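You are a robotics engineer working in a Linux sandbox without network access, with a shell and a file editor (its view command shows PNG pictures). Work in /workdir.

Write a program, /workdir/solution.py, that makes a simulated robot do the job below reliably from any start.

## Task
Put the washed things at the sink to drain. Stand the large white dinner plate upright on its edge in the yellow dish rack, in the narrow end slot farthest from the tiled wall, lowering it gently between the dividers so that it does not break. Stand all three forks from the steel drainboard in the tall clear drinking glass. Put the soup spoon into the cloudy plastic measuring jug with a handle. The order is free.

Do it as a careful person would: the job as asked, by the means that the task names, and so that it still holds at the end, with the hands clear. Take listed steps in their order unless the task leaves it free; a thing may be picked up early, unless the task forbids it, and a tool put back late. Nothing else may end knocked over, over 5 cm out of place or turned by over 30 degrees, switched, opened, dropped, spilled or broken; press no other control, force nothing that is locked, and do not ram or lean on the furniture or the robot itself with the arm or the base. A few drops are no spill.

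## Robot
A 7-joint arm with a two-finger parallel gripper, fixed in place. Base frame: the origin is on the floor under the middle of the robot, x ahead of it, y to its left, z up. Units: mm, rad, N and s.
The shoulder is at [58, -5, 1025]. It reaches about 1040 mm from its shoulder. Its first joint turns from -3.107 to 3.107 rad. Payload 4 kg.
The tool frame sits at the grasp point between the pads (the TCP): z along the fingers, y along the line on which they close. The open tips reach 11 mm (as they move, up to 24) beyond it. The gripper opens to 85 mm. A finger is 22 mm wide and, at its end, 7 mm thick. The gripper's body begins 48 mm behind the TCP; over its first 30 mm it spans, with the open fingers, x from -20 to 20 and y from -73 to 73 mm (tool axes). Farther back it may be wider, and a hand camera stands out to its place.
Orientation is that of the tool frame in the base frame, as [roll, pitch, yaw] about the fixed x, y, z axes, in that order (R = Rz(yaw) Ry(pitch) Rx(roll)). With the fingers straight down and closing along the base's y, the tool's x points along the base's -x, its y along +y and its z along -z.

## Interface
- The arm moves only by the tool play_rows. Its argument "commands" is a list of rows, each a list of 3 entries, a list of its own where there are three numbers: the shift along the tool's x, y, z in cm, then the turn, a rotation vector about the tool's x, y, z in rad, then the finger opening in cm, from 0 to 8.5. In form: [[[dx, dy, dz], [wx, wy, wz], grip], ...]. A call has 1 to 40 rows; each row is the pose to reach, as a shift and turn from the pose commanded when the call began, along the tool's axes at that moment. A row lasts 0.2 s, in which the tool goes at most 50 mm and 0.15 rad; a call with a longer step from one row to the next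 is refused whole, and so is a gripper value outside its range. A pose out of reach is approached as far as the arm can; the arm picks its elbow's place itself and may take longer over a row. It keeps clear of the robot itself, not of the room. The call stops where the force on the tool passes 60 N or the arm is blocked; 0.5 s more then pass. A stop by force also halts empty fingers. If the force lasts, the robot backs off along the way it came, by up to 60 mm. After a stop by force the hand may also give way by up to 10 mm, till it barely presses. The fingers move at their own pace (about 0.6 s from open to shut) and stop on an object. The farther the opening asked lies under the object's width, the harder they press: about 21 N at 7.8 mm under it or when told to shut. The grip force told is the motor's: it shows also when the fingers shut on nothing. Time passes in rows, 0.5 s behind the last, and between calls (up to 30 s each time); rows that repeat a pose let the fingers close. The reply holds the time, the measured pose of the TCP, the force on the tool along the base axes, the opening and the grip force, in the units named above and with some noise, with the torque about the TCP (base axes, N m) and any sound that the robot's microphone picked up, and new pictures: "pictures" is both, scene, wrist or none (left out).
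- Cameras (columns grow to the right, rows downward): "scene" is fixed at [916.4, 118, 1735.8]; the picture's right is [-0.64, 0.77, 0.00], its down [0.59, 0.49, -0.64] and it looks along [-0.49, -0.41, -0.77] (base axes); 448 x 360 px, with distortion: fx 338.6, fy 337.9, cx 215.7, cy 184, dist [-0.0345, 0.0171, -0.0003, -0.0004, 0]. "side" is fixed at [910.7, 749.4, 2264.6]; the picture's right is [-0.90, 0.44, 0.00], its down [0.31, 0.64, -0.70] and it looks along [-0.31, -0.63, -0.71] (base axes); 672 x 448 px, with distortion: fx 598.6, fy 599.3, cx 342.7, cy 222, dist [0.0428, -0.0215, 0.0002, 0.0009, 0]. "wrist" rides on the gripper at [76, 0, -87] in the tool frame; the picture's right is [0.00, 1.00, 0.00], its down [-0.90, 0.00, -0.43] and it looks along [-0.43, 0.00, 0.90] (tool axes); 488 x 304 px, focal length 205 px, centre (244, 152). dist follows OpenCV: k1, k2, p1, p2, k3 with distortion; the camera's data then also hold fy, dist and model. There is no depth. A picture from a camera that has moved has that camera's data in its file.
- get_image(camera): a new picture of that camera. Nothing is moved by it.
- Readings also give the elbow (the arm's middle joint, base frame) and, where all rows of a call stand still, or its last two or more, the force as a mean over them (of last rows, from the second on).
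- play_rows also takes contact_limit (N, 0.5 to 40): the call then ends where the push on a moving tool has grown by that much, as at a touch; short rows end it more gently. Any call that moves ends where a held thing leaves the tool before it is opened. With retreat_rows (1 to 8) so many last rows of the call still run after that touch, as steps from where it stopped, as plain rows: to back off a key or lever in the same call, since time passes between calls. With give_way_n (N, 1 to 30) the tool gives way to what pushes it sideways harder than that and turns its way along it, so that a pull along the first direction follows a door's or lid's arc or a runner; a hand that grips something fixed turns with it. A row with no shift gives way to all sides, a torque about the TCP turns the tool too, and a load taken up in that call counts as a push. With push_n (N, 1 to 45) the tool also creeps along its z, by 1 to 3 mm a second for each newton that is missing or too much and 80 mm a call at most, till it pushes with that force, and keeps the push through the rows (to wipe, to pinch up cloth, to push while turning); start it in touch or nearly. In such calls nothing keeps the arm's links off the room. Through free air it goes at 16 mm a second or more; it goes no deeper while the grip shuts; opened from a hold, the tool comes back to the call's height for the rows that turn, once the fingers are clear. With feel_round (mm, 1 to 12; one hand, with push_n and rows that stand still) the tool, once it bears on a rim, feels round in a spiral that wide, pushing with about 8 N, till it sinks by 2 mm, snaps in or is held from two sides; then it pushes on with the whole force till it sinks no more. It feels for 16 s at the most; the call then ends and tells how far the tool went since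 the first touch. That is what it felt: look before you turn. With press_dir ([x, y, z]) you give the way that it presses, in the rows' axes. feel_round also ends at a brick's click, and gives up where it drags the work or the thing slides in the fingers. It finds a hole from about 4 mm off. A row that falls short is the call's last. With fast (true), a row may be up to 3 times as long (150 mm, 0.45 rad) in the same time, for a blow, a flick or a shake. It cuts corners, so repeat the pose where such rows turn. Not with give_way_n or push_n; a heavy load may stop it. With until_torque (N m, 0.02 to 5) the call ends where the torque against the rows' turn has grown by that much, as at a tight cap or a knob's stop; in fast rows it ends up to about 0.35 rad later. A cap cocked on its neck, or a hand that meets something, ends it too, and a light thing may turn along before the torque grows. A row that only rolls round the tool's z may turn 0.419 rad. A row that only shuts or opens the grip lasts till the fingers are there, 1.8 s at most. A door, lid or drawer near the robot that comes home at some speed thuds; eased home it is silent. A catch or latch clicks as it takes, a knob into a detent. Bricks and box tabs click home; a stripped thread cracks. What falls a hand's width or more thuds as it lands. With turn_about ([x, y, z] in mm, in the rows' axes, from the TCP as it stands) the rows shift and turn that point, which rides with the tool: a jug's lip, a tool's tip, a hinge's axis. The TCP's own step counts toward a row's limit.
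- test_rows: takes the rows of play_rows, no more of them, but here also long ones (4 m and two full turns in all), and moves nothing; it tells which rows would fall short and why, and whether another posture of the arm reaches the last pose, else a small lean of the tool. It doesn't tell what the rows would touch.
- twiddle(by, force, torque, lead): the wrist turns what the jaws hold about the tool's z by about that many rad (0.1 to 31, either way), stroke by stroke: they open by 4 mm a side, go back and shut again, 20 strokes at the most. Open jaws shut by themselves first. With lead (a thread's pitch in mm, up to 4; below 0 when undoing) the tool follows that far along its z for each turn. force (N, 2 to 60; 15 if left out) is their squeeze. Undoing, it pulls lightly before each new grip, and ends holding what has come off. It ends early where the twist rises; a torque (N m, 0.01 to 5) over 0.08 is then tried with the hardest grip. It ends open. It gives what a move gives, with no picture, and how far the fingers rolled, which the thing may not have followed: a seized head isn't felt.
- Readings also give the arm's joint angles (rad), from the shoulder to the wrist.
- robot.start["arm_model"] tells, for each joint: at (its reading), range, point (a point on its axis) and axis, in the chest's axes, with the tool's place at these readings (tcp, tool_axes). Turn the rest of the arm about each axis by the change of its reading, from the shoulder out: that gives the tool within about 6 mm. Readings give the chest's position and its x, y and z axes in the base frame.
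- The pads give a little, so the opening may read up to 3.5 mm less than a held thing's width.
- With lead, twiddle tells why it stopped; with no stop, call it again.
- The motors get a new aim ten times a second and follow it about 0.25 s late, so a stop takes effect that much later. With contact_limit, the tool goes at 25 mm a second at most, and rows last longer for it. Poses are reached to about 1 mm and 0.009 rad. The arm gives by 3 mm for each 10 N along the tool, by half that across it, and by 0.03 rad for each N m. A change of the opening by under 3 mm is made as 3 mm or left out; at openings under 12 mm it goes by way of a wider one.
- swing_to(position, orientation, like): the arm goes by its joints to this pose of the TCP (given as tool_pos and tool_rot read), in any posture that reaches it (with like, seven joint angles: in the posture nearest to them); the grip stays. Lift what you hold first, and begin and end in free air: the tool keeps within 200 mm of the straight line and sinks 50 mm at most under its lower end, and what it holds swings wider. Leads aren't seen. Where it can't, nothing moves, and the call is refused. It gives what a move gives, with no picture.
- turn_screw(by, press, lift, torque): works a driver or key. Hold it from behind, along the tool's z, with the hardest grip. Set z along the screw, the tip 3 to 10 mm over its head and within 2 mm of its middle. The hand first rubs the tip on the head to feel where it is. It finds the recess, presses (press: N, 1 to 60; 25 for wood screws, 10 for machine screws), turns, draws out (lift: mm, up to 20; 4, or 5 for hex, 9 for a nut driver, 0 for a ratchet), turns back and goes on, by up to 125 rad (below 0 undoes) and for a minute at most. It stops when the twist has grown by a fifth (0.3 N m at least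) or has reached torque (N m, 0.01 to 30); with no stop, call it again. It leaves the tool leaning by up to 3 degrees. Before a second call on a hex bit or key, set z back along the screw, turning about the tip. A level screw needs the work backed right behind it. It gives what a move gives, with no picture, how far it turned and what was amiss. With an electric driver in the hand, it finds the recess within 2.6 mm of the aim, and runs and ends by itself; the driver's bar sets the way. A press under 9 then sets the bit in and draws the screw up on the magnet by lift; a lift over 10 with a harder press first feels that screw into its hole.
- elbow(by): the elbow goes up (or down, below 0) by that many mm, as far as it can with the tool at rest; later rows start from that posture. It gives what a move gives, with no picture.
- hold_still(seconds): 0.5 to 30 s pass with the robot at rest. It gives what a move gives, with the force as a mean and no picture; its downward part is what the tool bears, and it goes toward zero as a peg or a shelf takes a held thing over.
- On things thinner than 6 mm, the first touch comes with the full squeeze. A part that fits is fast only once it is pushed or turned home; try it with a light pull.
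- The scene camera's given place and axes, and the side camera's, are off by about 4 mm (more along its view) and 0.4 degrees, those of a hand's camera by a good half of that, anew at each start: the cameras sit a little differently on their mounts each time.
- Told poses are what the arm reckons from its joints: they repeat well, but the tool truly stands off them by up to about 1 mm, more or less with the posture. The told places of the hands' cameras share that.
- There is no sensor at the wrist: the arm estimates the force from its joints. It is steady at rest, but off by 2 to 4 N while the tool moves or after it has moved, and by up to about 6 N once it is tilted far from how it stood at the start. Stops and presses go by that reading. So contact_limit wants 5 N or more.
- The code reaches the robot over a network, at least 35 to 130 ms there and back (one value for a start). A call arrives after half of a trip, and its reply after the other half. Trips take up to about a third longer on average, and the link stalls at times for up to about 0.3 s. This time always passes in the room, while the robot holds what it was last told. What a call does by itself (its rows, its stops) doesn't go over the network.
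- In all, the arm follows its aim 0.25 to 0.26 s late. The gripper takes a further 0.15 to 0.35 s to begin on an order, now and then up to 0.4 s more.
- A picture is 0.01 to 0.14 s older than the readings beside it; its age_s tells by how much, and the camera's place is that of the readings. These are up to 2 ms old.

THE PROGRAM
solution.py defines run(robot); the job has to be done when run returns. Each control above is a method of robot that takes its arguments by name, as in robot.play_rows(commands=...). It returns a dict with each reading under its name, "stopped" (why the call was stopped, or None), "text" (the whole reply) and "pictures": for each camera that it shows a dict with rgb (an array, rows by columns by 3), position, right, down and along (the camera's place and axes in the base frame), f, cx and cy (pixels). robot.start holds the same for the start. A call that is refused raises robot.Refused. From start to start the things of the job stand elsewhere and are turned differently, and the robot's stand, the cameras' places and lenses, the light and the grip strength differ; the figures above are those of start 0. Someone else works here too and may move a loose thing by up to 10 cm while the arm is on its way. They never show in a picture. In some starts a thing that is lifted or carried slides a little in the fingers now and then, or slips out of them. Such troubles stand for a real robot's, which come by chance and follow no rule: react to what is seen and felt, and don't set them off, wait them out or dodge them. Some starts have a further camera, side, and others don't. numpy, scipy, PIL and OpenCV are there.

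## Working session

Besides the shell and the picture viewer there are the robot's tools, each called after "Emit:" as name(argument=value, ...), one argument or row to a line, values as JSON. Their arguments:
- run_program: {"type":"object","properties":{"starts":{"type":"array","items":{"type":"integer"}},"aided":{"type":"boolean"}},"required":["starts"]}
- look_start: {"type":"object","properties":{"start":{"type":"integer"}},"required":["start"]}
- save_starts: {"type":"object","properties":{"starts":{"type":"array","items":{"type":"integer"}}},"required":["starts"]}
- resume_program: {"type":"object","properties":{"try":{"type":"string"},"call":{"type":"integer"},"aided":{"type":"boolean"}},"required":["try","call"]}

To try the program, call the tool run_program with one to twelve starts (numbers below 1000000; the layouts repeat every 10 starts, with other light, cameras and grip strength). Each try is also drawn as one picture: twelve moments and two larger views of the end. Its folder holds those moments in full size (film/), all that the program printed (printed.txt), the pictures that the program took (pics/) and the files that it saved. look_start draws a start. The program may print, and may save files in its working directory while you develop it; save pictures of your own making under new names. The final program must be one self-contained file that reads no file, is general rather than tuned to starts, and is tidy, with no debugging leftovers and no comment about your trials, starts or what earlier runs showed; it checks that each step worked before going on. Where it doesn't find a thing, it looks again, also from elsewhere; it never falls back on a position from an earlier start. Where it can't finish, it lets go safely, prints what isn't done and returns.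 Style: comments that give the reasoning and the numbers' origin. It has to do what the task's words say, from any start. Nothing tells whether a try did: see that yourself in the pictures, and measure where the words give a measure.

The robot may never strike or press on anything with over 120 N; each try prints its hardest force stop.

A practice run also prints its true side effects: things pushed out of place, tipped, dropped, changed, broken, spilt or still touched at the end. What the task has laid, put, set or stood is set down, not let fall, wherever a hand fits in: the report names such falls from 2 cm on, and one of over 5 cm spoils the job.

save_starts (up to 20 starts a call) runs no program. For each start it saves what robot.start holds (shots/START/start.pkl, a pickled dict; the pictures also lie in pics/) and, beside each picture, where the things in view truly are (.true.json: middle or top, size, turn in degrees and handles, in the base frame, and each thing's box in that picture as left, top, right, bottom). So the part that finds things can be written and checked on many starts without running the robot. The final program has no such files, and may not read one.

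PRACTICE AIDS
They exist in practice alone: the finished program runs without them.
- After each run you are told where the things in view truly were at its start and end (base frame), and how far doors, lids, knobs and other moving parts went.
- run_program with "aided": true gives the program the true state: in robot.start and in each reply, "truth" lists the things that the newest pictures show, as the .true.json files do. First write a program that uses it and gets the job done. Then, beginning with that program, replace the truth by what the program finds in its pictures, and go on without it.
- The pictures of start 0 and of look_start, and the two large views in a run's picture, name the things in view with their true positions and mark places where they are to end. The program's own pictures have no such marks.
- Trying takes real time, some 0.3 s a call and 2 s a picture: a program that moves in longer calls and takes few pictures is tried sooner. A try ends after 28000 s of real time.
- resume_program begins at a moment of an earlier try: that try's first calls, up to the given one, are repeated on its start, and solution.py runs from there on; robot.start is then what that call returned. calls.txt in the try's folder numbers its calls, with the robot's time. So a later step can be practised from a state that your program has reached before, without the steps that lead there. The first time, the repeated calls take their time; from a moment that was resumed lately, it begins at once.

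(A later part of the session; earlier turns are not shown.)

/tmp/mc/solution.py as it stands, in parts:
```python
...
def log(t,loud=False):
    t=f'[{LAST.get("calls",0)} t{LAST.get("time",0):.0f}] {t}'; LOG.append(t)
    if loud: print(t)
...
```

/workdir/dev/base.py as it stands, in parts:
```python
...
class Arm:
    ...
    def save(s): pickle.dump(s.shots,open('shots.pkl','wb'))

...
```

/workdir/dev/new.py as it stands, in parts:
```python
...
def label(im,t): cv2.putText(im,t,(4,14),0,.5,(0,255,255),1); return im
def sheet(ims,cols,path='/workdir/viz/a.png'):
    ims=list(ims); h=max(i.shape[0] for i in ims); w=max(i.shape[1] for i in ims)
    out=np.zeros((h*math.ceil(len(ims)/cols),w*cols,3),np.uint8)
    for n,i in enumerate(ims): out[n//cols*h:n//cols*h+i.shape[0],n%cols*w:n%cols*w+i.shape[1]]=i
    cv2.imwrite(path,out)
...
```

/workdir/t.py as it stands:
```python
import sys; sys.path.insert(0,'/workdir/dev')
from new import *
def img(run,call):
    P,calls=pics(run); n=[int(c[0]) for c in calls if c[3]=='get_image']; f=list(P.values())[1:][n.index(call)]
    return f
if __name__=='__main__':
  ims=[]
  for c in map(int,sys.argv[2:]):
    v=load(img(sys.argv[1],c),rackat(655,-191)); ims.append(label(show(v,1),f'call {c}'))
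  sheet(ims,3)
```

View /workdir/viz/c.png

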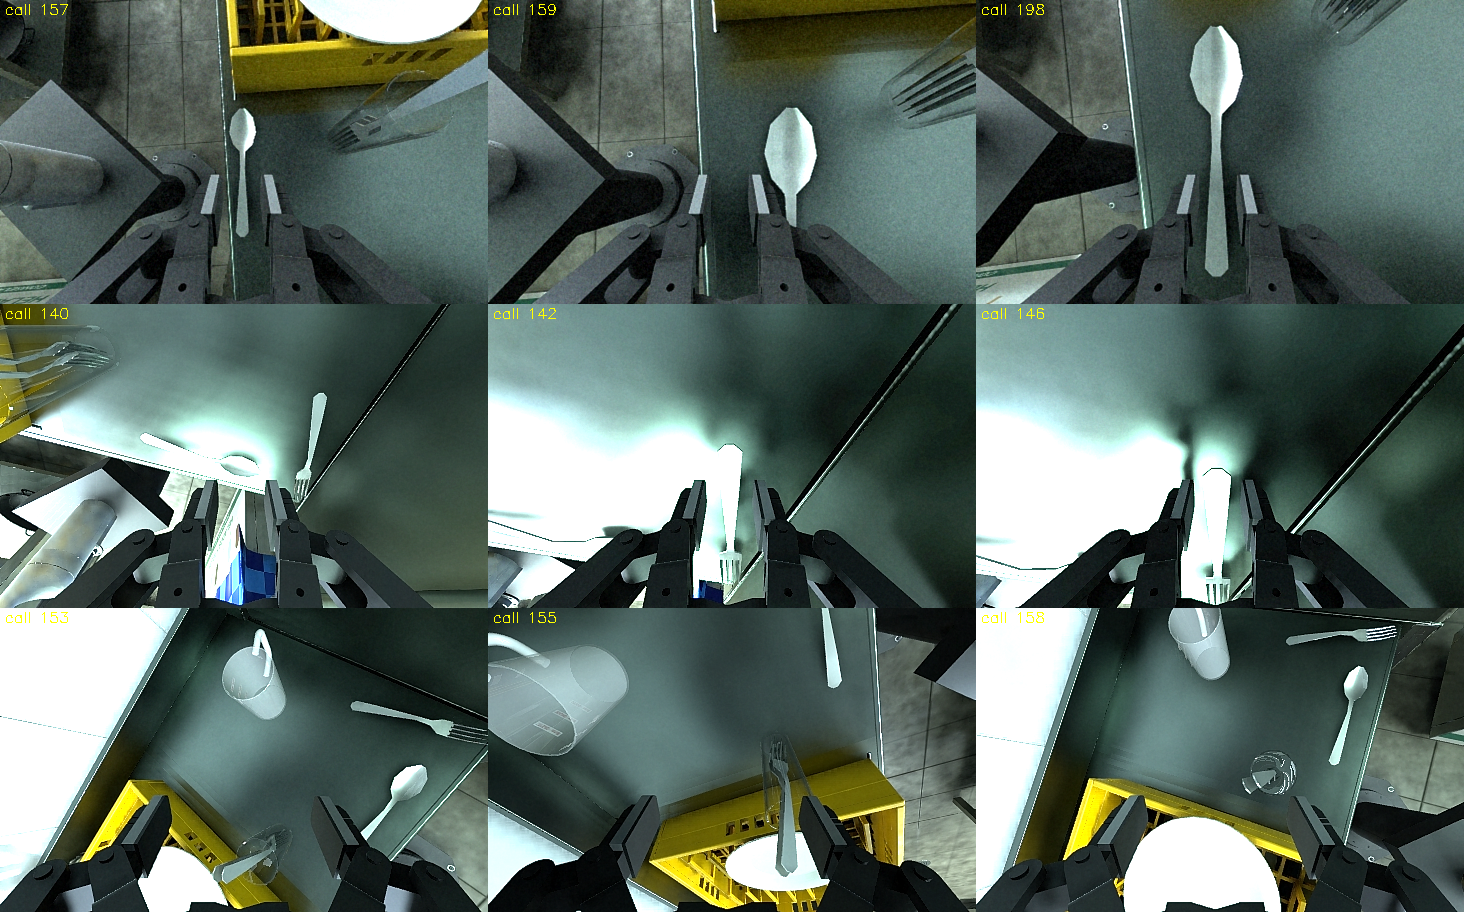

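Emit:
run_program(
  starts=[117,113,134,135,136,137,138,139,140,141,142,143],
)

```text
start 117: the program ran to its end; ended at 947 s after 365 calls; force stops 0; side effects: none; picture: runs/029_start117/film.png
truly, at the start (base frame, mm): dinner plate middle [558.0, -248.0, 945.0], turned -135.0 degrees; dish rack's front slot top [545.0, -80.0, 861.0], turned -135.0 degrees; fork middle [335.0, -629.0, 857.0], turned -66.0 degrees; tall glass middle [352.0, -343.0, 925.0], turned 9.0 degrees; fork middle [428.0, -440.0, 857.0], turned 76.0 degrees; fork middle [227.0, -437.0, 857.0], turned -135.0 degrees; soup spoon middle [183.0, -390.0, 857.0], turned -135.0 degrees; measuring jug middle [534.0, -557.0, 915.0], turned -153.0 degrees; dish rack middle [655.0, -191.0, 900.0], turned -135.0 degrees
truly, at the end (base frame, mm): dinner plate middle [545.0, -95.0, 980.0], turned 47.0 degrees; dish rack's front slot top [545.0, -80.0, 861.0], turned -135.0 degrees; fork middle [367.0, -339.0, 956.0], turned -162.0 degrees; tall glass middle [352.0, -343.0, 925.0], turned 8.0 degrees; fork middle [359.0, -343.0, 956.0], turned -162.0 degrees; fork middle [349.0, -345.0, 956.0], turned -162.0 degrees; soup spoon middle [503.0, -590.0, 944.0], turned 81.0 degrees; measuring jug middle [534.0, -558.0, 915.0], turned -153.0 degrees; dish rack middle [655.0, -191.0, 900.0], turned -135.0 degrees; spray gun lever middle [863.0, -222.0, 1258.0], turned to -0.0 degrees (shut 0.0, open 11.0); spray hose middle [762.0, -184.0, 1506.0]; spray gun middle [897.0, -215.0, 1282.0], turned -135.0 degrees
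truly, parts that move: spray gun lever turns from 0 (shut) to 11 (open) degrees: -0 at the start, -0 to -0 on the way, -0 at the end; mixer tap lever turns from 0 (shut) to 48 (open) degrees: 0 at the start, 0 to 0 on the way, 0 at the end; dishwasher hood turns from 0 (shut) to 56 (open) degrees: -0 at the start, -0 to -0 on the way, -0 at the end; hood casing slides from 0 (shut) to 420 (open) mm: -0 at the start, -0 to -0 on the way, -0 at the end
Trouble: the fork has slipped out of the fingers.
Trouble: the spoon is no longer where it was.
All done.

start 113: the program ran to its end; ended at 816 s after 326 calls; force stops 0; side effects: none; picture: runs/029_start113/film.png
truly, at the start (base frame, mm): dinner plate middle [488.0, -248.0, 945.0], turned -135.0 degrees; dish rack's front slot top [474.0, -80.0, 861.0], turned -135.0 degrees; fork middle [215.0, -659.0, 857.0], turned -77.0 degrees; tall glass middle [212.0, -254.0, 925.0], turned -37.0 degrees; fork middle [203.0, -483.0, 857.0], turned -135.0 degrees; fork middle [220.0, -372.0, 857.0], turned -134.0 degrees; soup spoon middle [92.0, -377.0, 857.0], turned -127.0 degrees; measuring jug middle [350.0, -428.0, 915.0], turned 45.0 degrees; hood casing middle [-168.0, -788.0, 1208.0], slid to -0.0 (shut 0.0, open 420.0)
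truly, at the end (base frame, mm): dinner plate middle [482.0, -99.0, 975.0], turned 55.0 degrees; dish rack's front slot top [474.0, -80.0, 861.0], turned -135.0 degrees; fork middle [228.0, -259.0, 956.0], turned 163.0 degrees; tall glass middle [212.0, -254.0, 925.0], turned -37.0 degrees; fork middle [209.0, -253.0, 956.0], turned 174.0 degrees; fork middle [221.0, -253.0, 956.0], turned 164.0 degrees; soup spoon middle [390.0, -410.0, 943.0], turned 180.0 degrees; measuring jug middle [350.0, -428.0, 915.0], turned 45.0 degrees; dish rack middle [585.0, -191.0, 900.0], turned -135.0 degrees; spray gun lever middle [792.0, -222.0, 1258.0], turned to -0.0 degrees (shut 0.0, open 11.0); spray hose middle [691.0, -184.0, 1506.0]; spray gun middle [826.0, -216.0, 1282.0], turned -135.0 degrees
truly, parts that move: hood casing slides from 0 (shut) to 420 (open) mm: -0 at the start, -0 to -0 on the way, -0 at the end; spray gun lever turns from 0 (shut) to 11 (open) degrees: -0 at the start, -0 to -0 on the way, -0 at the end; mixer tap lever turns from 0 (shut) to 48 (open) degrees: 0 at the start, 0 to 0 on the way, 0 at the end; dishwasher hood turns from 0 (shut) to 56 (open) degrees: -0 at the start, -0 to -0 on the way, -0 at the end
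Trouble: the spoon has slipped out of the fingers.
All done.

start 134: the program ran to its end; ended at 613 s after 249 calls; force stops 0; side effects: none; picture: runs/029_start134/film.png
truly, at the start (base frame, mm): dinner plate middle [594.0, -212.0, 945.0], turned -135.0 degrees; dish rack's front slot top [580.0, -45.0, 861.0], turned -135.0 degrees; fork middle [325.0, -616.0, 857.0], turned -105.0 degrees; tall glass middle [418.0, -330.0, 925.0], turned -173.0 degrees; fork middle [409.0, -469.0, 857.0], turned 122.0 degrees; fork middle [176.0, -446.0, 857.0], turned -123.0 degrees; soup spoon middle [283.0, -247.0, 857.0], turned 41.0 degrees; measuring jug middle [616.0, -529.0, 915.0], turned -145.0 degrees; dish rack middle [691.0, -155.0, 900.0], turned -135.0 degrees
truly, at the end (base frame, mm): dinner plate middle [588.0, -64.0, 975.0], turned 55.0 degrees; dish rack's front slot top [580.0, -45.0, 861.0], turned -135.0 degrees; fork middle [432.0, -336.0, 956.0], turned 164.0 degrees; tall glass middle [418.0, -330.0, 925.0], turned -174.0 degrees; fork middle [414.0, -329.0, 956.0], turned 164.0 degrees; fork middle [425.0, -332.0, 955.0], turned 164.0 degrees; soup spoon middle [605.0, -564.0, 945.0], turned 116.0 degrees; measuring jug middle [616.0, -529.0, 915.0], turned -144.0 degrees; dish rack middle [691.0, -155.0, 900.0], turned -135.0 degrees; spray gun lever middle [898.0, -187.0, 1258.0], turned to -0.0 degrees (shut 0.0, open 11.0); spray hose middle [797.0, -149.0, 1506.0]; spray gun middle [932.0, -180.0, 1282.0], turned -135.0 degrees
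truly, parts that move: spray gun lever turns from 0 (shut) to 11 (open) degrees: -0 at the start, -0 to -0 on the way, -0 at the end; mixer tap lever turns from 0 (shut) to 48 (open) degrees: 0 at the start, 0 to 0 on the way, 0 at the end; dishwasher hood turns from 0 (shut) to 56 (open) degrees: -0 at the start, -0 to -0 on the way, -0 at the end; hood casing slides from 0 (shut) to 420 (open) mm: -0 at the start, -0 to -0 on the way, -0 at the end
All done.

start 135: the program ran to its end; ended at 848 s after 340 calls; force stops 0; side effects: none; picture: runs/029_start135/film.png
truly, at the start (base frame, mm): dinner plate middle [523.0, -283.0, 945.0], turned -135.0 degrees; dish rack's front slot top [510.0, -116.0, 861.0], turned -135.0 degrees; fork middle [284.0, -565.0, 857.0], turned -135.0 degrees; tall glass middle [329.0, -395.0, 925.0], turned -160.0 degrees; fork middle [238.0, -519.0, 857.0], turned -135.0 degrees; fork middle [73.0, -576.0, 857.0], turned 154.0 degrees; soup spoon middle [148.0, -425.0, 857.0], turned -135.0 degrees; measuring jug middle [305.0, -699.0, 915.0], turned 72.0 degrees; dish rack middle [620.0, -226.0, 900.0], turned -135.0 degrees
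truly, at the end (base frame, mm): dinner plate middle [522.0, -131.0, 975.0], turned 55.0 degrees; dish rack's front slot top [510.0, -116.0, 861.0], turned -135.0 degrees; fork middle [343.0, -403.0, 956.0], turned 149.0 degrees; tall glass middle [329.0, -395.0, 925.0], turned -160.0 degrees; fork middle [336.0, -398.0, 956.0], turned 148.0 degrees; fork middle [328.0, -394.0, 956.0], turned 148.0 degrees; soup spoon middle [330.0, -691.0, 945.0], turned 136.0 degrees; measuring jug middle [305.0, -699.0, 915.0], turned 72.0 degrees; dish rack middle [620.0, -226.0, 900.0], turned -135.0 degrees; spray gun lever middle [828.0, -257.0, 1258.0], turned to -0.0 degrees (shut 0.0, open 11.0); spray hose middle [727.0, -220.0, 1506.0]; spray gun middle [861.0, -251.0, 1282.0], turned -135.0 degrees
truly, parts that move: spray gun lever turns from 0 (shut) to 11 (open) degrees: -0 at the start, -0 to -0 on the way, -0 at the end; mixer tap lever turns from 0 (shut) to 48 (open) degrees: 0 at the start, 0 to 0 on the way, 0 at the end; dishwasher hood turns from 0 (shut) to 56 (open) degrees: -0 at the start, -0 to -0 on the way, -0 at the end; hood casing slides from 0 (shut) to 420 (open) mm: -0 at the start, -0 to -0 on the way, -0 at the end
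Trouble: the fork is no longer where it was.
Trouble: the fork has slipped out of the fingers.
All done.

start 136: the program ran to its end; ended at 726 s after 283 calls; force stops 0; side effects: none; picture: runs/029_start136/film.png
truly, at the start (base frame, mm): dinner plate middle [594.0, -212.0, 945.0], turned -135.0 degrees; dish rack's front slot top [580.0, -45.0, 861.0], turned -135.0 degrees; fork middle [307.0, -555.0, 857.0], turned -136.0 degrees; tall glass middle [331.0, -231.0, 925.0], turned -6.0 degrees; fork middle [309.0, -448.0, 857.0], turned -135.0 degrees; fork middle [263.0, -402.0, 857.0], turned -135.0 degrees; soup spoon middle [218.0, -354.0, 857.0], turned -135.0 degrees; measuring jug middle [490.0, -543.0, 915.0], turned 57.0 degrees
truly, at the end (base frame, mm): dinner plate middle [586.0, -66.0, 975.0], turned 55.0 degrees; dish rack's front slot top [580.0, -45.0, 861.0], turned -135.0 degrees; fork middle [331.0, -238.0, 956.0], turned 92.0 degrees; tall glass middle [331.0, -231.0, 925.0], turned -6.0 degrees; fork middle [330.0, -246.0, 956.0], turned 91.0 degrees; fork middle [330.0, -229.0, 956.0], turned 92.0 degrees; soup spoon middle [528.0, -522.0, 943.0], turned 179.0 degrees; measuring jug middle [491.0, -542.0, 915.0], turned 57.0 degrees; dish rack middle [691.0, -155.0, 900.0], turned -135.0 degrees; spray gun lever middle [898.0, -187.0, 1258.0], turned to -0.0 degrees (shut 0.0, open 11.0); spray hose middle [797.0, -149.0, 1506.0]; spray gun middle [932.0, -180.0, 1282.0], turned -135.0 degrees
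truly, parts that move: spray gun lever turns from 0 (shut) to 11 (open) degrees: -0 at the start, -0 to -0 on the way, -0 at the end; mixer tap lever turns from 0 (shut) to 48 (open) degrees: 0 at the start, 0 to 0 on the way, 0 at the end; dishwasher hood turns from 0 (shut) to 56 (open) degrees: -0 at the start, -0 to -0 on the way, -0 at the end; hood casing slides from 0 (shut) to 420 (open) mm: -0 at the start, -0 to -0 on the way, -0 at the end
Trouble: the fork is no longer where it was.
All done.

start 137: the program ran to its end; ended at 747 s after 290 calls; force stops 0; side effects: none; picture: runs/029_start137/film.png
truly, at the start (base frame, mm): dinner plate middle [558.0, -248.0, 945.0], turned -135.0 degrees; dish rack's front slot top [545.0, -80.0, 861.0], turned -135.0 degrees; fork middle [335.0, -629.0, 857.0], turned -66.0 degrees; tall glass middle [352.0, -343.0, 925.0], turned 9.0 degrees; fork middle [428.0, -440.0, 857.0], turned 76.0 degrees; fork middle [227.0, -437.0, 857.0], turned -135.0 degrees; soup spoon middle [183.0, -390.0, 857.0], turned -135.0 degrees; measuring jug middle [534.0, -557.0, 915.0], turned -153.0 degrees
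truly, at the end (base frame, mm): dinner plate middle [554.0, -98.0, 975.0], turned 55.0 degrees; dish rack's front slot top [545.0, -81.0, 861.0], turned -135.0 degrees; fork middle [352.0, -359.0, 956.0], turned 90.0 degrees; tall glass middle [351.0, -344.0, 925.0], turned 10.0 degrees; fork middle [353.0, -341.0, 956.0], turned 91.0 degrees; fork middle [347.0, -351.0, 956.0], turned 94.0 degrees; soup spoon middle [535.0, -569.0, 944.0], turned 179.0 degrees; measuring jug middle [534.0, -558.0, 915.0], turned -153.0 degrees; dish rack middle [655.0, -191.0, 900.0], turned -135.0 degrees; spray gun lever middle [863.0, -222.0, 1258.0], turned to -0.0 degrees (shut 0.0, open 11.0); spray hose middle [762.0, -184.0, 1506.0]; spray gun middle [897.0, -215.0, 1282.0], turned -135.0 degrees
truly, parts that move: spray gun lever turns from 0 (shut) to 11 (open) degrees: -0 at the start, -0 to -0 on the way, -0 at the end; mixer tap lever turns from 0 (shut) to 48 (open) degrees: 0 at the start, 0 to 0 on the way, 0 at the end; dishwasher hood turns from 0 (shut) to 56 (open) degrees: -0 at the start, -0 to -0 on the way, -0 at the end; hood casing slides from 0 (shut) to 420 (open) mm: -0 at the start, -0 to -0 on the way, -0 at the end
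All done.

start 138: the program ran to its end; ended at 711 s after 280 calls; force stops 0; side effects: none; picture: runs/029_start138/film.png
truly, at the start (base frame, mm): dinner plate middle [558.0, -248.0, 945.0], turned -135.0 degrees; dish rack's front slot top [545.0, -80.0, 861.0], turned -135.0 degrees; fork middle [345.0, -707.0, 857.0], turned 83.0 degrees; tall glass middle [289.0, -273.0, 925.0], turned 167.0 degrees; fork middle [398.0, -417.0, 857.0], turned 43.0 degrees; fork middle [293.0, -439.0, 857.0], turned 54.0 degrees; soup spoon middle [183.0, -390.0, 857.0], turned -135.0 degrees; measuring jug middle [520.0, -599.0, 915.0], turned 156.0 degrees
truly, at the end (base frame, mm): dinner plate middle [555.0, -97.0, 975.0], turned 55.0 degrees; dish rack's front slot top [545.0, -81.0, 861.0], turned -135.0 degrees; fork middle [289.0, -269.0, 956.0], turned 80.0 degrees; tall glass middle [289.0, -273.0, 925.0], turned 167.0 degrees; fork middle [284.0, -287.0, 956.0], turned 70.0 degrees; fork middle [293.0, -281.0, 956.0], turned 76.0 degrees; soup spoon middle [515.0, -601.0, 943.0], turned 144.0 degrees; measuring jug middle [520.0, -599.0, 915.0], turned 156.0 degrees; dish rack middle [655.0, -191.0, 900.0], turned -135.0 degrees; spray gun lever middle [863.0, -222.0, 1258.0], turned to -0.0 degrees (shut 0.0, open 11.0); spray hose middle [762.0, -184.0, 1506.0]; spray gun middle [897.0, -215.0, 1282.0], turned -135.0 degrees
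truly, parts that move: spray gun lever turns from 0 (shut) to 11 (open) degrees: -0 at the start, -0 to -0 on the way, -0 at the end; mixer tap lever turns from 0 (shut) to 48 (open) degrees: 0 at the start, 0 to 0 on the way, 0 at the end; dishwasher hood turns from 0 (shut) to 56 (open) degrees: -0 at the start, -0 to -0 on the way, -0 at the end; hood casing slides from 0 (shut) to 420 (open) mm: -0 at the start, -0 to -0 on the way, -0 at the end
All done.

start 139: the program ran to its end; ended at 772 s after 307 calls; force stops 0; side effects: none; picture: runs/029_start139/film.png
truly, at the start (base frame, mm): dinner plate middle [558.0, -248.0, 945.0], turned -135.0 degrees; dish rack's front slot top [545.0, -80.0, 861.0], turned -135.0 degrees; fork middle [347.0, -757.0, 857.0], turned -35.0 degrees; tall glass middle [369.0, -344.0, 925.0], turned -34.0 degrees; fork middle [482.0, -549.0, 857.0], turned 9.0 degrees; fork middle [202.0, -460.0, 857.0], turned -126.0 degrees; soup spoon middle [183.0, -390.0, 857.0], turned -135.0 degrees; measuring jug middle [303.0, -523.0, 915.0], turned 44.0 degrees
truly, at the end (base frame, mm): dinner plate middle [555.0, -97.0, 975.0], turned 55.0 degrees; dish rack's front slot top [545.0, -80.0, 861.0], turned -135.0 degrees; fork middle [367.0, -342.0, 956.0], turned 179.0 degrees; tall glass middle [369.0, -344.0, 925.0], turned -34.0 degrees; fork middle [377.0, -341.0, 956.0], turned 173.0 degrees; fork middle [385.0, -346.0, 956.0], turned 172.0 degrees; soup spoon middle [344.0, -513.0, 943.0], turned 154.0 degrees; measuring jug middle [303.0, -523.0, 915.0], turned 44.0 degrees; dish rack middle [655.0, -191.0, 900.0], turned -135.0 degrees; spray gun lever middle [863.0, -222.0, 1258.0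], turned to -0.0 degrees (shut 0.0, open 11.0); spray hose middle [762.0, -184.0, 1506.0]; spray gun middle [897.0, -215.0, 1282.0], turned -135.0 degrees
truly, parts that move: spray gun lever turns from 0 (shut) to 11 (open) degrees: -0 at the start, -0 to -0 on the way, -0 at the end; mixer tap lever turns from 0 (shut) to 48 (open) degrees: 0 at the start, 0 to 0 on the way, 0 at the end; dishwasher hood turns from 0 (shut) to 56 (open) degrees: -0 at the start, -0 to -0 on the way, -0 at the end; hood casing slides from 0 (shut) to 420 (open) mm: -0 at the start, -0 to -0 on the way, -0 at the end
Trouble: the fork has slipped out of the fingers.
All done.

start 140: the program ran to its end; ended at 735 s after 288 calls; force stops 0; side effects: none; picture: runs/029_start140/film.png
truly, at the start (base frame, mm): dinner plate middle [594.0, -283.0, 945.0], turned -135.0 degrees; dish rack's front slot top [580.0, -116.0, 861.0], turned -135.0 degrees; fork middle [322.0, -639.0, 857.0], turned 140.0 degrees; tall glass middle [422.0, -462.0, 925.0], turned 105.0 degrees; fork middle [214.0, -610.0, 857.0], turned 138.0 degrees; fork middle [266.0, -466.0, 857.0], turned 48.0 degrees; soup spoon middle [219.0, -425.0, 857.0], turned -135.0 degrees; measuring jug middle [515.0, -620.0, 915.0], turned -65.0 degrees
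truly, at the end (base frame, mm): dinner plate middle [591.0, -132.0, 975.0], turned 55.0 degrees; dish rack's front slot top [580.0, -116.0, 861.0], turned -135.0 degrees; fork middle [420.0, -469.0, 956.0], turned 80.0 degrees; tall glass middle [424.0, -462.0, 925.0], turned 103.0 degrees; fork middle [424.0, -459.0, 956.0], turned 80.0 degrees; fork middle [420.0, -477.0, 956.0], turned 80.0 degrees; soup spoon middle [548.0, -655.0, 944.0], turned 152.0 degrees; measuring jug middle [516.0, -620.0, 915.0], turned -65.0 degrees; dish rack middle [691.0, -226.0, 900.0], turned -135.0 degrees; spray gun lever middle [898.0, -257.0, 1258.0], turned to -0.0 degrees (shut 0.0, open 11.0); spray hose middle [797.0, -220.0, 1506.0]; spray gun middle [932.0, -251.0, 1282.0], turned -135.0 degrees
truly, parts that move: spray gun lever turns from 0 (shut) to 11 (open) degrees: -0 at the start, -0 to -0 on the way, -0 at the end; mixer tap lever turns from 0 (shut) to 48 (open) degrees: 0 at the start, 0 to 0 on the way, 0 at the end; dishwasher hood turns from 0 (shut) to 56 (open) degrees: -0 at the start, -0 to -0 on the way, -0 at the end; hood casing slides from 0 (shut) to 420 (open) mm: -0 at the start, -0 to -0 on the way, -0 at the end
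All done.

start 141: the program ran to its end; ended at 766 s after 298 calls; force stops 0; side effects: none; picture: runs/029_start141/film.png
truly, at the start (base frame, mm): dinner plate middle [523.0, -283.0, 945.0], turned -135.0 degrees; dish rack's front slot top [510.0, -116.0, 861.0], turned -135.0 degrees; fork middle [341.0, -670.0, 857.0], turned 142.0 degrees; tall glass middle [329.0, -343.0, 925.0], turned -131.0 degrees; fork middle [371.0, -501.0, 857.0], turned -174.0 degrees; fork middle [151.0, -618.0, 857.0], turned -34.0 degrees; soup spoon middle [204.0, -419.0, 857.0], turned -120.0 degrees; measuring jug middle [555.0, -626.0, 915.0], turned 69.0 degrees
truly, at the end (base frame, mm): dinner plate middle [518.0, -134.0, 975.0], turned 55.0 degrees; dish rack's front slot top [510.0, -116.0, 861.0], turned -135.0 degrees; fork middle [335.0, -348.0, 956.0], turned 157.0 degrees; tall glass middle [329.0, -343.0, 925.0], turned -131.0 degrees; fork middle [342.0, -350.0, 956.0], turned 156.0 degrees; fork middle [325.0, -342.0, 956.0], turned 156.0 degrees; soup spoon middle [586.0, -606.0, 944.0], turned 168.0 degrees; measuring jug middle [555.0, -626.0, 915.0], turned 69.0 degrees; dish rack middle [620.0, -226.0, 900.0], turned -135.0 degrees; spray gun lever middle [828.0, -257.0, 1258.0], turned to -0.0 degrees (shut 0.0, open 11.0); spray hose middle [727.0, -220.0, 1506.0]; spray gun middle [861.0, -251.0, 1282.0], turned -135.0 degrees
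truly, parts that move: spray gun lever turns from 0 (shut) to 11 (open) degrees: -0 at the start, -0 to -0 on the way, -0 at the end; mixer tap lever turns from 0 (shut) to 48 (open) degrees: 0 at the start, 0 to 0 on the way, 0 at the end; dishwasher hood turns from 0 (shut) to 56 (open) degrees: -0 at the start, -0 to -0 on the way, -0 at the end; hood casing slides from 0 (shut) to 420 (open) mm: -0 at the start, -0 to -0 on the way, -0 at the end
All done.

start 142: the program ran to its end; ended at 711 s after 277 calls; force stops 0; side effects: none; picture: runs/029_start142/film.png
truly, at the start (base frame, mm): dinner plate middle [558.0, -248.0, 945.0], turned -135.0 degrees; dish rack's front slot top [545.0, -80.0, 861.0], turned -135.0 degrees; fork middle [472.0, -601.0, 857.0], turned -79.0 degrees; tall glass middle [332.0, -283.0, 925.0], turned 122.0 degrees; fork middle [254.0, -450.0, 857.0], turned 41.0 degrees; fork middle [154.0, -555.0, 857.0], turned -48.0 degrees; soup spoon middle [183.0, -390.0, 857.0], turned -135.0 degrees; measuring jug middle [638.0, -575.0, 915.0], turned 134.0 degrees; hood casing middle [-98.0, -788.0, 1208.0], slid to -0.0 (shut 0.0, open 420.0)
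truly, at the end (base frame, mm): dinner plate middle [556.0, -97.0, 975.0], turned 55.0 degrees; dish rack's front slot top [545.0, -80.0, 861.0], turned -135.0 degrees; fork middle [347.0, -287.0, 956.0], turned 169.0 degrees; tall glass middle [332.0, -283.0, 925.0], turned 122.0 degrees; fork middle [339.0, -285.0, 956.0], turned 169.0 degrees; fork middle [331.0, -284.0, 955.0], turned 169.0 degrees; soup spoon middle [619.0, -578.0, 942.0], turned 86.0 degrees; measuring jug middle [638.0, -575.0, 915.0], turned 134.0 degrees; dish rack middle [655.0, -191.0, 900.0], turned -135.0 degrees; spray gun lever middle [863.0, -222.0, 1258.0], turned to -0.0 degrees (shut 0.0, open 11.0); spray hose middle [762.0, -184.0, 1506.0]; spray gun middle [897.0, -215.0, 1282.0], turned -135.0 degrees
truly, parts that move: hood casing slides from 0 (shut) to 420 (open) mm: -0 at the start, -0 to -0 on the way, -0 at the end; spray gun lever turns from 0 (shut) to 11 (open) degrees: -0 at the start, -0 to -0 on the way, -0 at the end; mixer tap lever turns from 0 (shut) to 48 (open) degrees: 0 at the start, 0 to 0 on the way, 0 at the end; dishwasher hood turns from 0 (shut) to 56 (open) degrees: -0 at the start, -0 to -0 on the way, -0 at the end
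All done.

start 143: the program ran to its end; ended at 714 s after 280 calls; force stops 0; side effects: none; picture: runs/029_start143/film.png
truly, at the start (base frame, mm): dinner plate middle [488.0, -248.0, 945.0], turned -135.0 degrees; dish rack's front slot top [474.0, -80.0, 861.0], turned -135.0 degrees; fork middle [215.0, -659.0, 857.0], turned -77.0 degrees; tall glass middle [212.0, -254.0, 925.0], turned -37.0 degrees; fork middle [203.0, -483.0, 857.0], turned -135.0 degrees; fork middle [220.0, -372.0, 857.0], turned -134.0 degrees; soup spoon middle [92.0, -377.0, 857.0], turned -127.0 degrees; measuring jug middle [350.0, -428.0, 915.0], turned 45.0 degrees; dish rack middle [585.0, -191.0, 900.0], turned -135.0 degrees; spray hose middle [691.0, -184.0, 1506.0]
truly, at the end (base frame, mm): dinner plate middle [483.0, -98.0, 975.0], turned 55.0 degrees; dish rack's front slot top [474.0, -80.0, 861.0], turned -135.0 degrees; fork middle [228.0, -258.0, 956.0], turned 163.0 degrees; tall glass middle [212.0, -254.0, 925.0], turned -37.0 degrees; fork middle [209.0, -253.0, 956.0], turned 175.0 degrees; fork middle [220.0, -253.0, 956.0], turned 164.0 degrees; soup spoon middle [391.0, -410.0, 945.0], turned -176.0 degrees; measuring jug middle [350.0, -428.0, 915.0], turned 45.0 degrees; dish rack middle [585.0, -191.0, 900.0], turned -135.0 degrees; spray gun lever middle [792.0, -222.0, 1258.0], turned to -0.0 degrees (shut 0.0, open 11.0); spray hose middle [691.0, -184.0, 1506.0]; spray gun middle [826.0, -216.0, 1282.0], turned -135.0 degrees
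truly, parts that move: spray gun lever turns from 0 (shut) to 11 (open) degrees: -0 at the start, -0 to -0 on the way, -0 at the end; mixer tap lever turns from 0 (shut) to 48 (open) degrees: 0 at the start, 0 to 0 on the way, 0 at the end; dishwasher hood turns from 0 (shut) to 56 (open) degrees: -0 at the start, -0 to -0 on the way, -0 at the end; hood casing slides from 0 (shut) to 420 (open) mm: -0 at the start, -0 to -0 on the way, -0 at the end
All done.
```

```bash
cd /workdir; cmp solution.py old/final_v3.py && cmp solution.py runs/029_start143/solution.py && echo same; python3 - <<'EOF'
from PIL import Image, ImageDraw
import glob, numpy as np
W=Image.new('RGB',(4*448,3*360))
for k,s in enumerate([117,113,*range(134,144)]):
    f=sorted(glob.glob(f'runs/029_start{s}/film/*.png'))[-1]
    im=Image.open(f).convert('RGB'); a=np.array(im)/255.
    g=np.log(0.35)/np.log(max(np.median(a),0.03)); im=Image.fromarray((255*a**min(g,1)).astype('uint8')).resize((448,360))
    ImageDraw.Draw(im).text((4,4),str(s),fill=(255,255,0)); W.paste(im,(k%4*448,k//4*360))
W.save('viz/ends.png')
EOF
for r in 117 113 135 136 139; do echo == $r; awk '{printf "%s%s ", (substr($4,1,2)=="ge"?$1:""), (substr($4,1,2)=="ge"?"":substr($4,1,1))} END{print ""}' runs/029_start$r/calls.txt | fold -w 240; done
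```

```text
same
== 117
h p s 4 s 6 p s 9 s 11 s s 14 s s 17 s 19 s s 22 s 24 s s 27 s 29 s 31 p s s s 36 p 38 p p p 42 p p 45 s s s 49 s s s 53 s 55 p 57 p 59 p p p p p s s 67 p 69 p p p 73 p p s s s s 80 p p p p p s s s s s 91 p 93 p p p 97 p p 100 s 102 s s 105
 p 107 p 109 p p p p p s 116 p 118 p p p 122 p p s 126 p p p p p s s 134 p 136 p p p 140 p p p p s s 147 s 149 s s 152 s s 155 s 157 s s s 161 s s 164 s 166 s 168 s s 171 p s s s s s 178 p 180 p p p 184 p p 187 s s 190 s s 193 p 195 p 197 p
 p p p p s 204 p 206 p p p 210 p p s s 215 p p p p p s 222 p 224 p p s 228 s 230 s s s 234 s s 237 s s 240 s s 243 s 245 s s s 249 s 251 s 253 s s 256 s s 259 p s s 263 p 265 p p p 269 p p 272 s s s 276 s s 279 p 281 p 283 p p p p p s s s 2
92 s 294 s s s 298 s 300 s s s s 305 s s 308 s s s 312 s 314 s 316 s s 319 p s 322 s s 325 p s s s 330 p 332 p p p p 337 p p 340 p p p p p p p p p p p p p p p p p p p p p p p p 365 
== 113
h p s 4 s 6 p s 9 s 11 s s 14 s s 17 s 19 s s 22 s 24 s s 27 s s 30 s 32 p s s s 37 p 39 p p p 43 p p 46 s s s 50 s s 53 s s 56 p 58 p 60 p p p p p s s 68 p 70 p p p 74 p p s s s 80 p p p p p s s 88 p 90 p p p 94 p p 97 s s s s s s s 105 s 
s s 109 p 111 p 113 p p p p p s 120 p 122 p p p 126 p p s 130 p p p p p s s 138 p 140 p p p 144 p p 147 s s 150 s s 153 s s 156 p 158 p 160 p p p p p s 167 p 169 p p p 173 p p p p s 179 s 181 s 183 s s 186 s 188 s s 191 s s s 195 s 197 s 19
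9 s 201 p s s s 206 p 208 p p p 212 p p s s 217 p p p p p s s 225 p 227 p p p 231 p p 234 s s 237 s s 240 p 242 p 244 p p p p p s s s 253 s s 256 s s s 260 s s s s s 266 s s s 270 s 272 s s s 276 s 278 s 280 s 282 p s s 286 s 288 p s s s 29
3 p 295 p p p p 300 p p 303 p p p p p p p p p p p p p p p p p p p p p p 326 
== 135
h p s 4 s s 7 p s s 11 s 13 s s 16 s 18 s s s 22 s s 25 s s 28 s 30 s 32 s 34 p s s s s 40 p 42 p p s 46 s s 49 s 51 s s 54 s s 57 s 59 s s 62 s s 65 s s 68 s s 71 p s 74 p 76 p p p 80 p p p p s 86 s 88 s s s s 93 s s 96 s 98 s s s s s 104 
s 106 s s 109 s 111 s s 114 p s s 118 p 120 p p p 124 p p 127 s 129 s s 132 p 134 p 136 p p p p p s s 144 p 146 p p p 150 p p s s 155 p p p p p s s 163 p 165 p p p 169 p p 172 s s 175 s s 178 s s 181 p 183 p 185 p p p p p s s s s 195 p 197 
p p p 201 p p s s 206 p p p p p s s s s 216 p 218 p p p 222 p p 225 s s s 229 s s 232 s s 235 p 237 p 239 p p p p p s s 247 p 249 p p p 253 p p 256 s s 259 s s s 263 p 265 p 267 p p p p p s s 275 s s 278 s 280 s 282 s s 285 s s 288 s s 291 
s s s 295 s s 298 s s 301 p s 304 s 306 p s s 310 p 312 p p p p 317 p p 320 p p p p p p p p p p p p p p p p p p p 340 
== 136
h p s 4 s 6 p s 9 s 11 s s 14 s s 17 s s 20 s s 23 s 25 s 27 s 29 s 31 p s s 35 p 37 p p p 41 p p 44 s s 47 s s s s 52 p 54 p 56 p p p p p s s s s 66 p 68 p p p 72 p p 75 s s s s s s 82 s s 85 p 87 p 89 p p p p p s s s 98 p 100 p p s 104 s 
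s 107 s 109 s s s 113 s s 116 s s 119 s 121 s 123 s 125 s s 128 p s s s 133 p 135 p p p 139 p p 142 s s s 146 s s 149 p 151 p 153 p p p p p s s 161 p 163 p p p 167 p p s 171 p p p p p s s s s s 182 p 184 p p p 188 p p 191 s s 194 s s 197 p 
199 p 201 p p p p p s s 209 s 211 s s 214 s s 217 s 219 s s 222 s s 225 s s s s s 231 s s 234 s 236 p s 239 s s 242 p s s s s 248 p 250 p p p p 255 p p 258 p p p p p p p p p p p p p p p p p p p p p p p p 283 
== 139
h p s 4 s 6 p s 9 s 11 s s 14 s 16 s s s 20 s s 23 s s 26 s s 29 s 31 s 33 p s s s s 39 p 41 p p p 45 p p 48 s 50 s s s 54 s 56 p 58 p 60 p p p p p s s 68 p 70 p p p 74 p p s s 79 p p p p p s s s s 89 p 91 p p p 95 p p 98 s s 101 s s s 105 
p 107 p 109 p p p p p s s 117 p 119 p p p 123 p p p p s 129 s 131 s 133 s s s s 138 s s s 142 s s s s 147 s 149 s 151 s s 154 s s 157 p s s 161 p 163 p p p 167 p p s s s 173 p p p p p s 180 p 182 p p p 186 p p 189 s s s s 194 s s 197 s 199 
p 201 p 203 p p p p p s s 211 p 213 p p p 217 p p 220 s s 223 s s s 227 p 229 p 231 p p p p p s 238 s 240 s 242 s s 245 s 247 s s 250 s 252 s s s s s 258 s s 261 s 263 p s s 267 s s 270 p s 273 p 275 p p p p 280 p p 283 p p p p p p p p p p 
p p p p p p p p p p p p p 307 
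```

View /workdir/viz/ends.png

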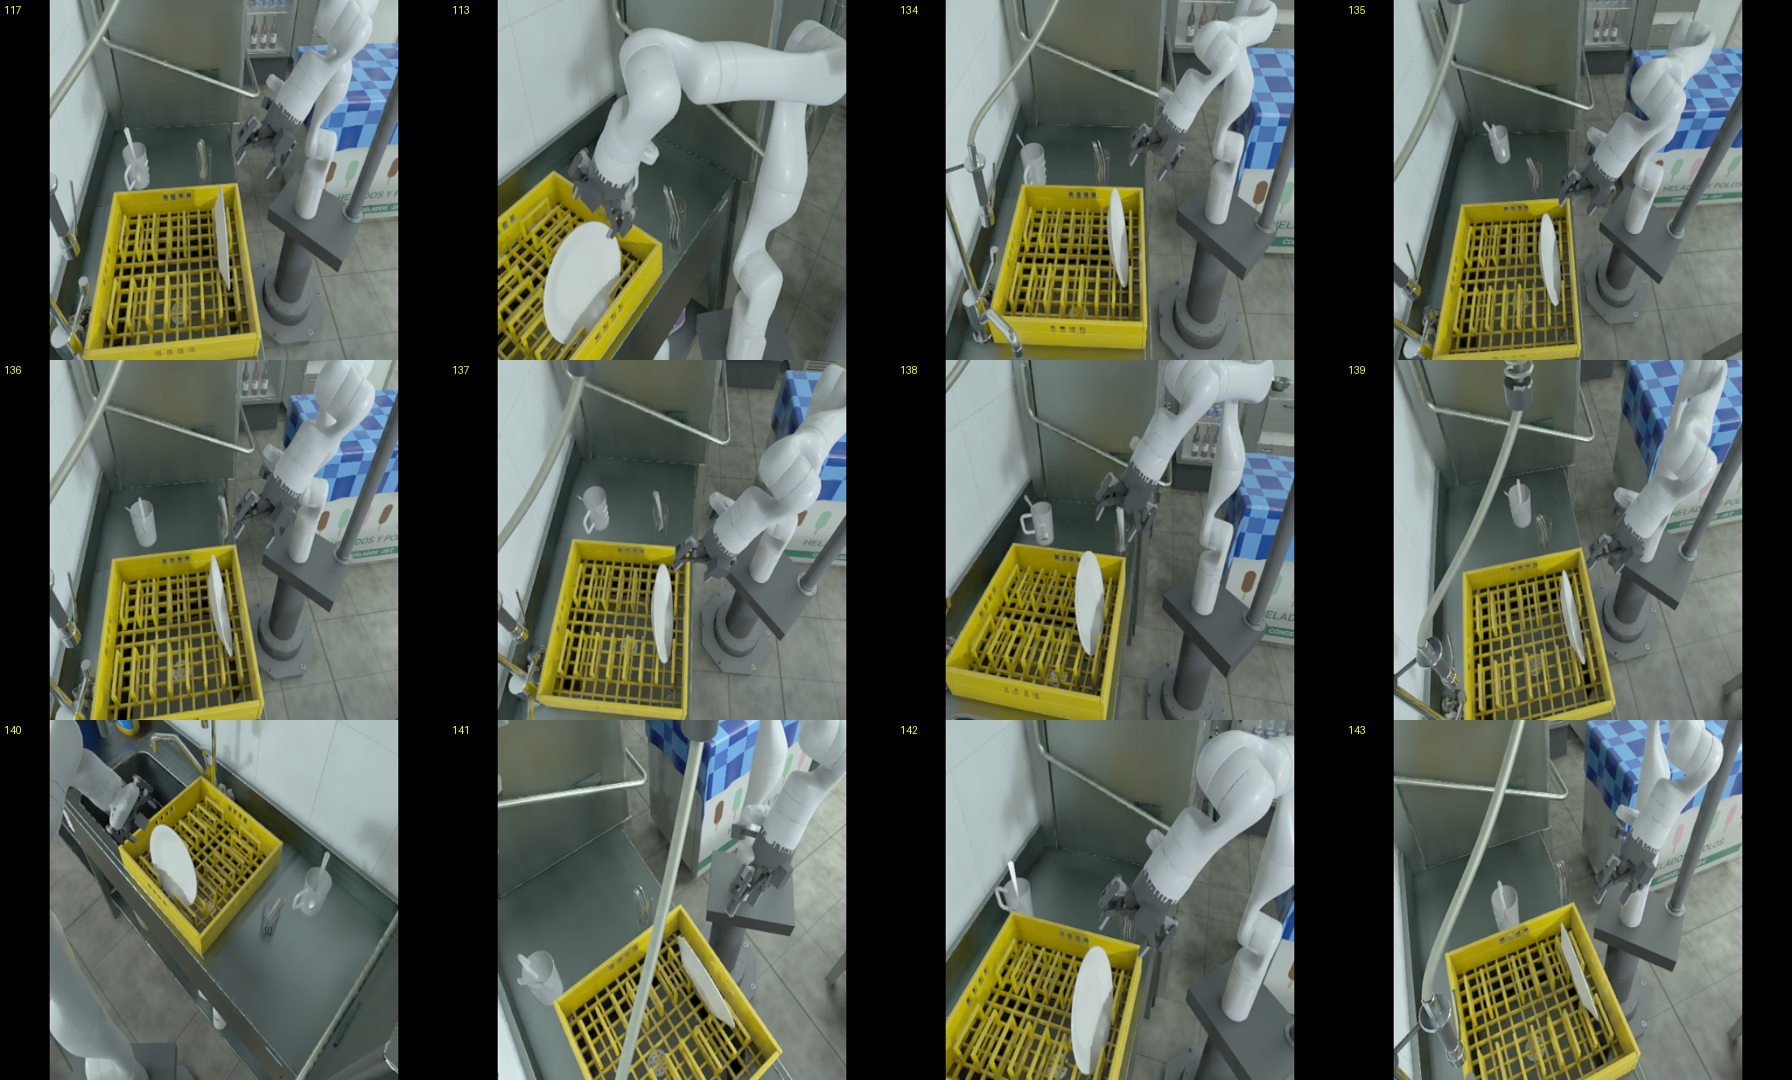

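```bash
cd /workdir && cat > /tmp/o.py <<'EOF'
import sys; sys.path.insert(0,'/workdir'); sys.path.insert(0,'/workdir/dev')
from t import *
ims=[]
for run,calls in (('117',(140,149,222,224)),('135',(80,88,40,42)),('139',(123,131)),('136',(98,100)),('113',(173,179,181,183))):
    for c in calls:
        a=cv2.imread(img('029_start'+run,c)[:-4]+'png')/255.
        g=min(1,np.log(0.33)/np.log(max(np.median(a),0.03))); ims.append(label(np.ascontiguousarray((255*a**g).astype('uint8')),f'{run} call {c}'))
sheet(ims,4)
EOF
python3 /tmp/o.py
```

```text
(no output)
```

View /workdir/viz/a.png

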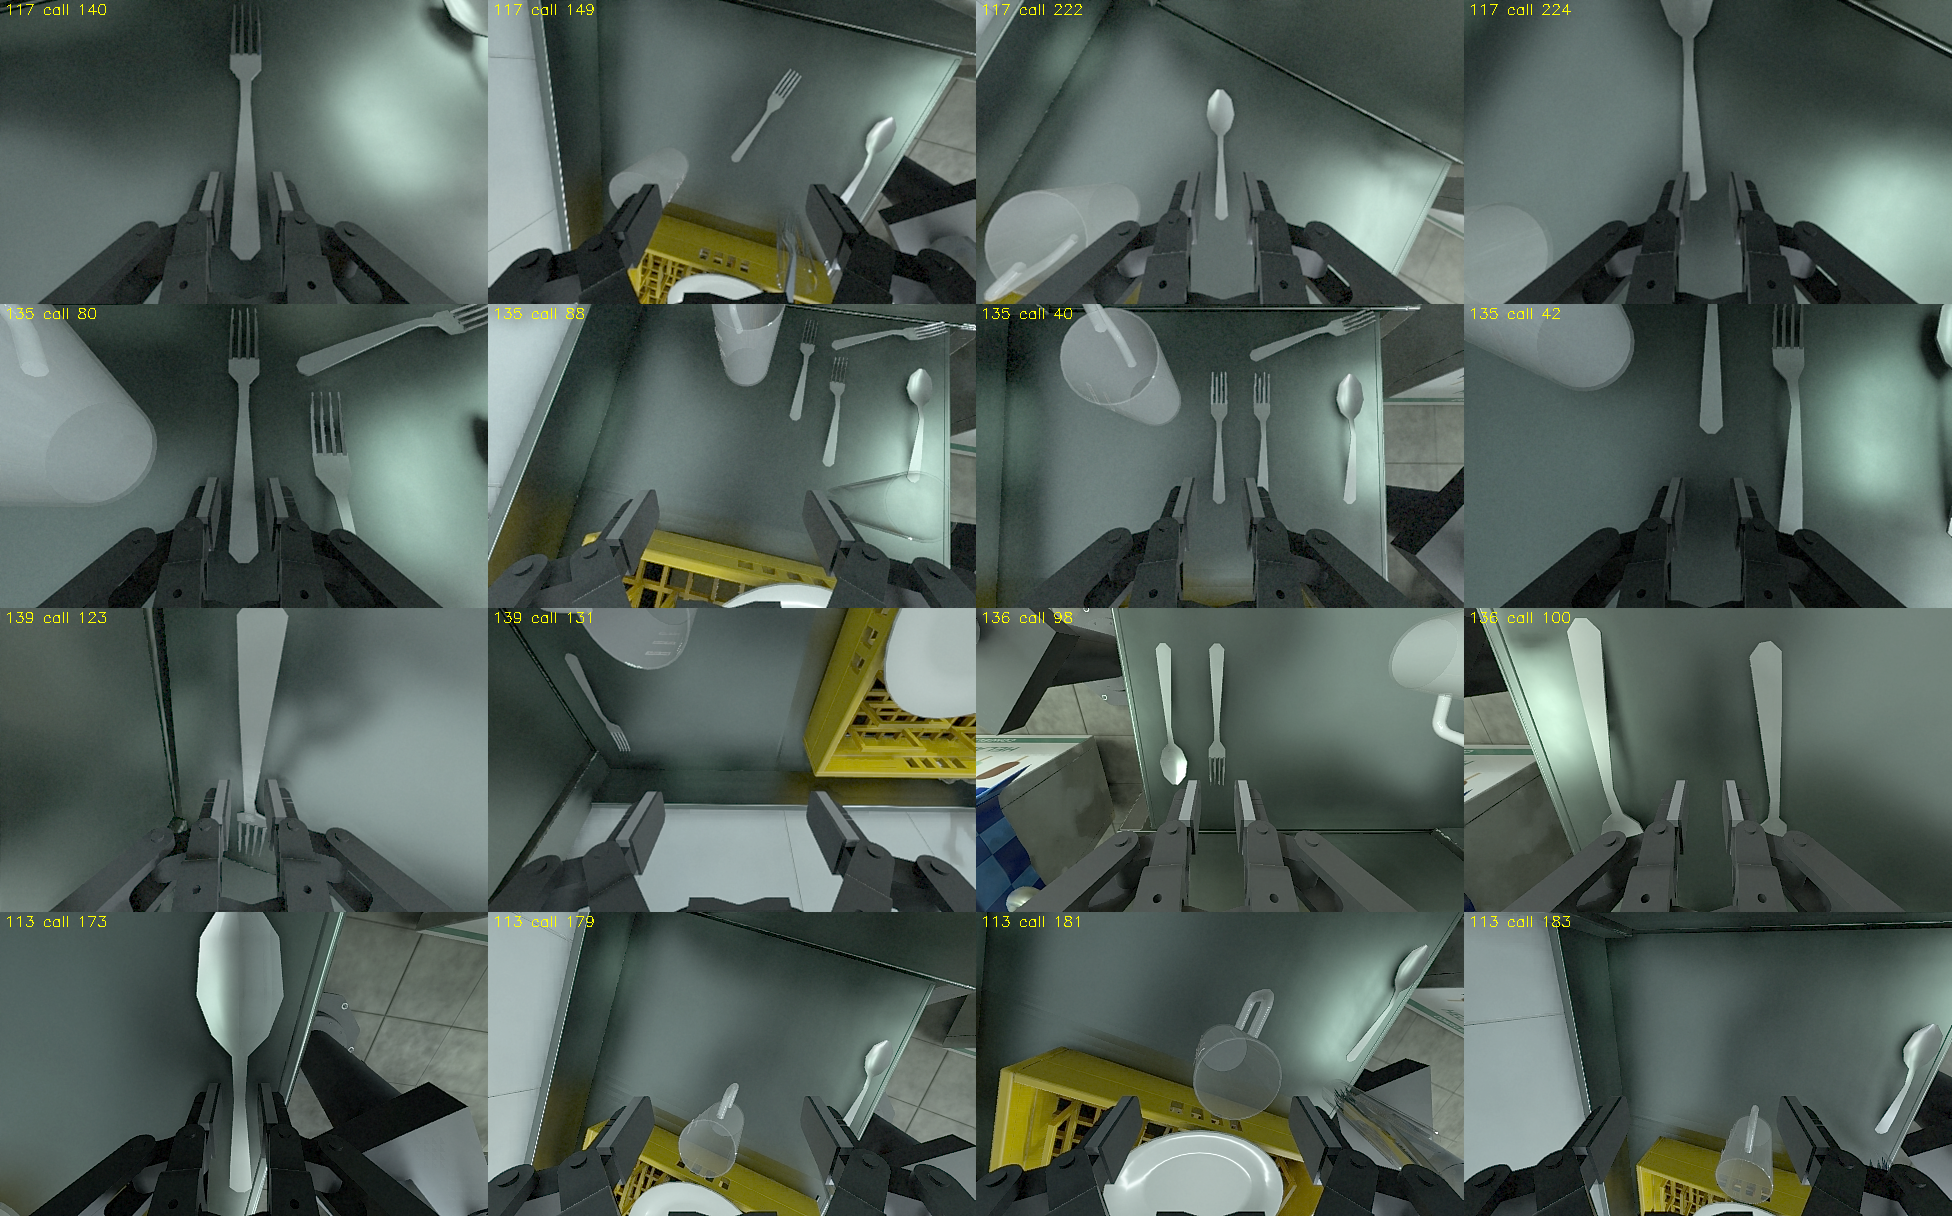

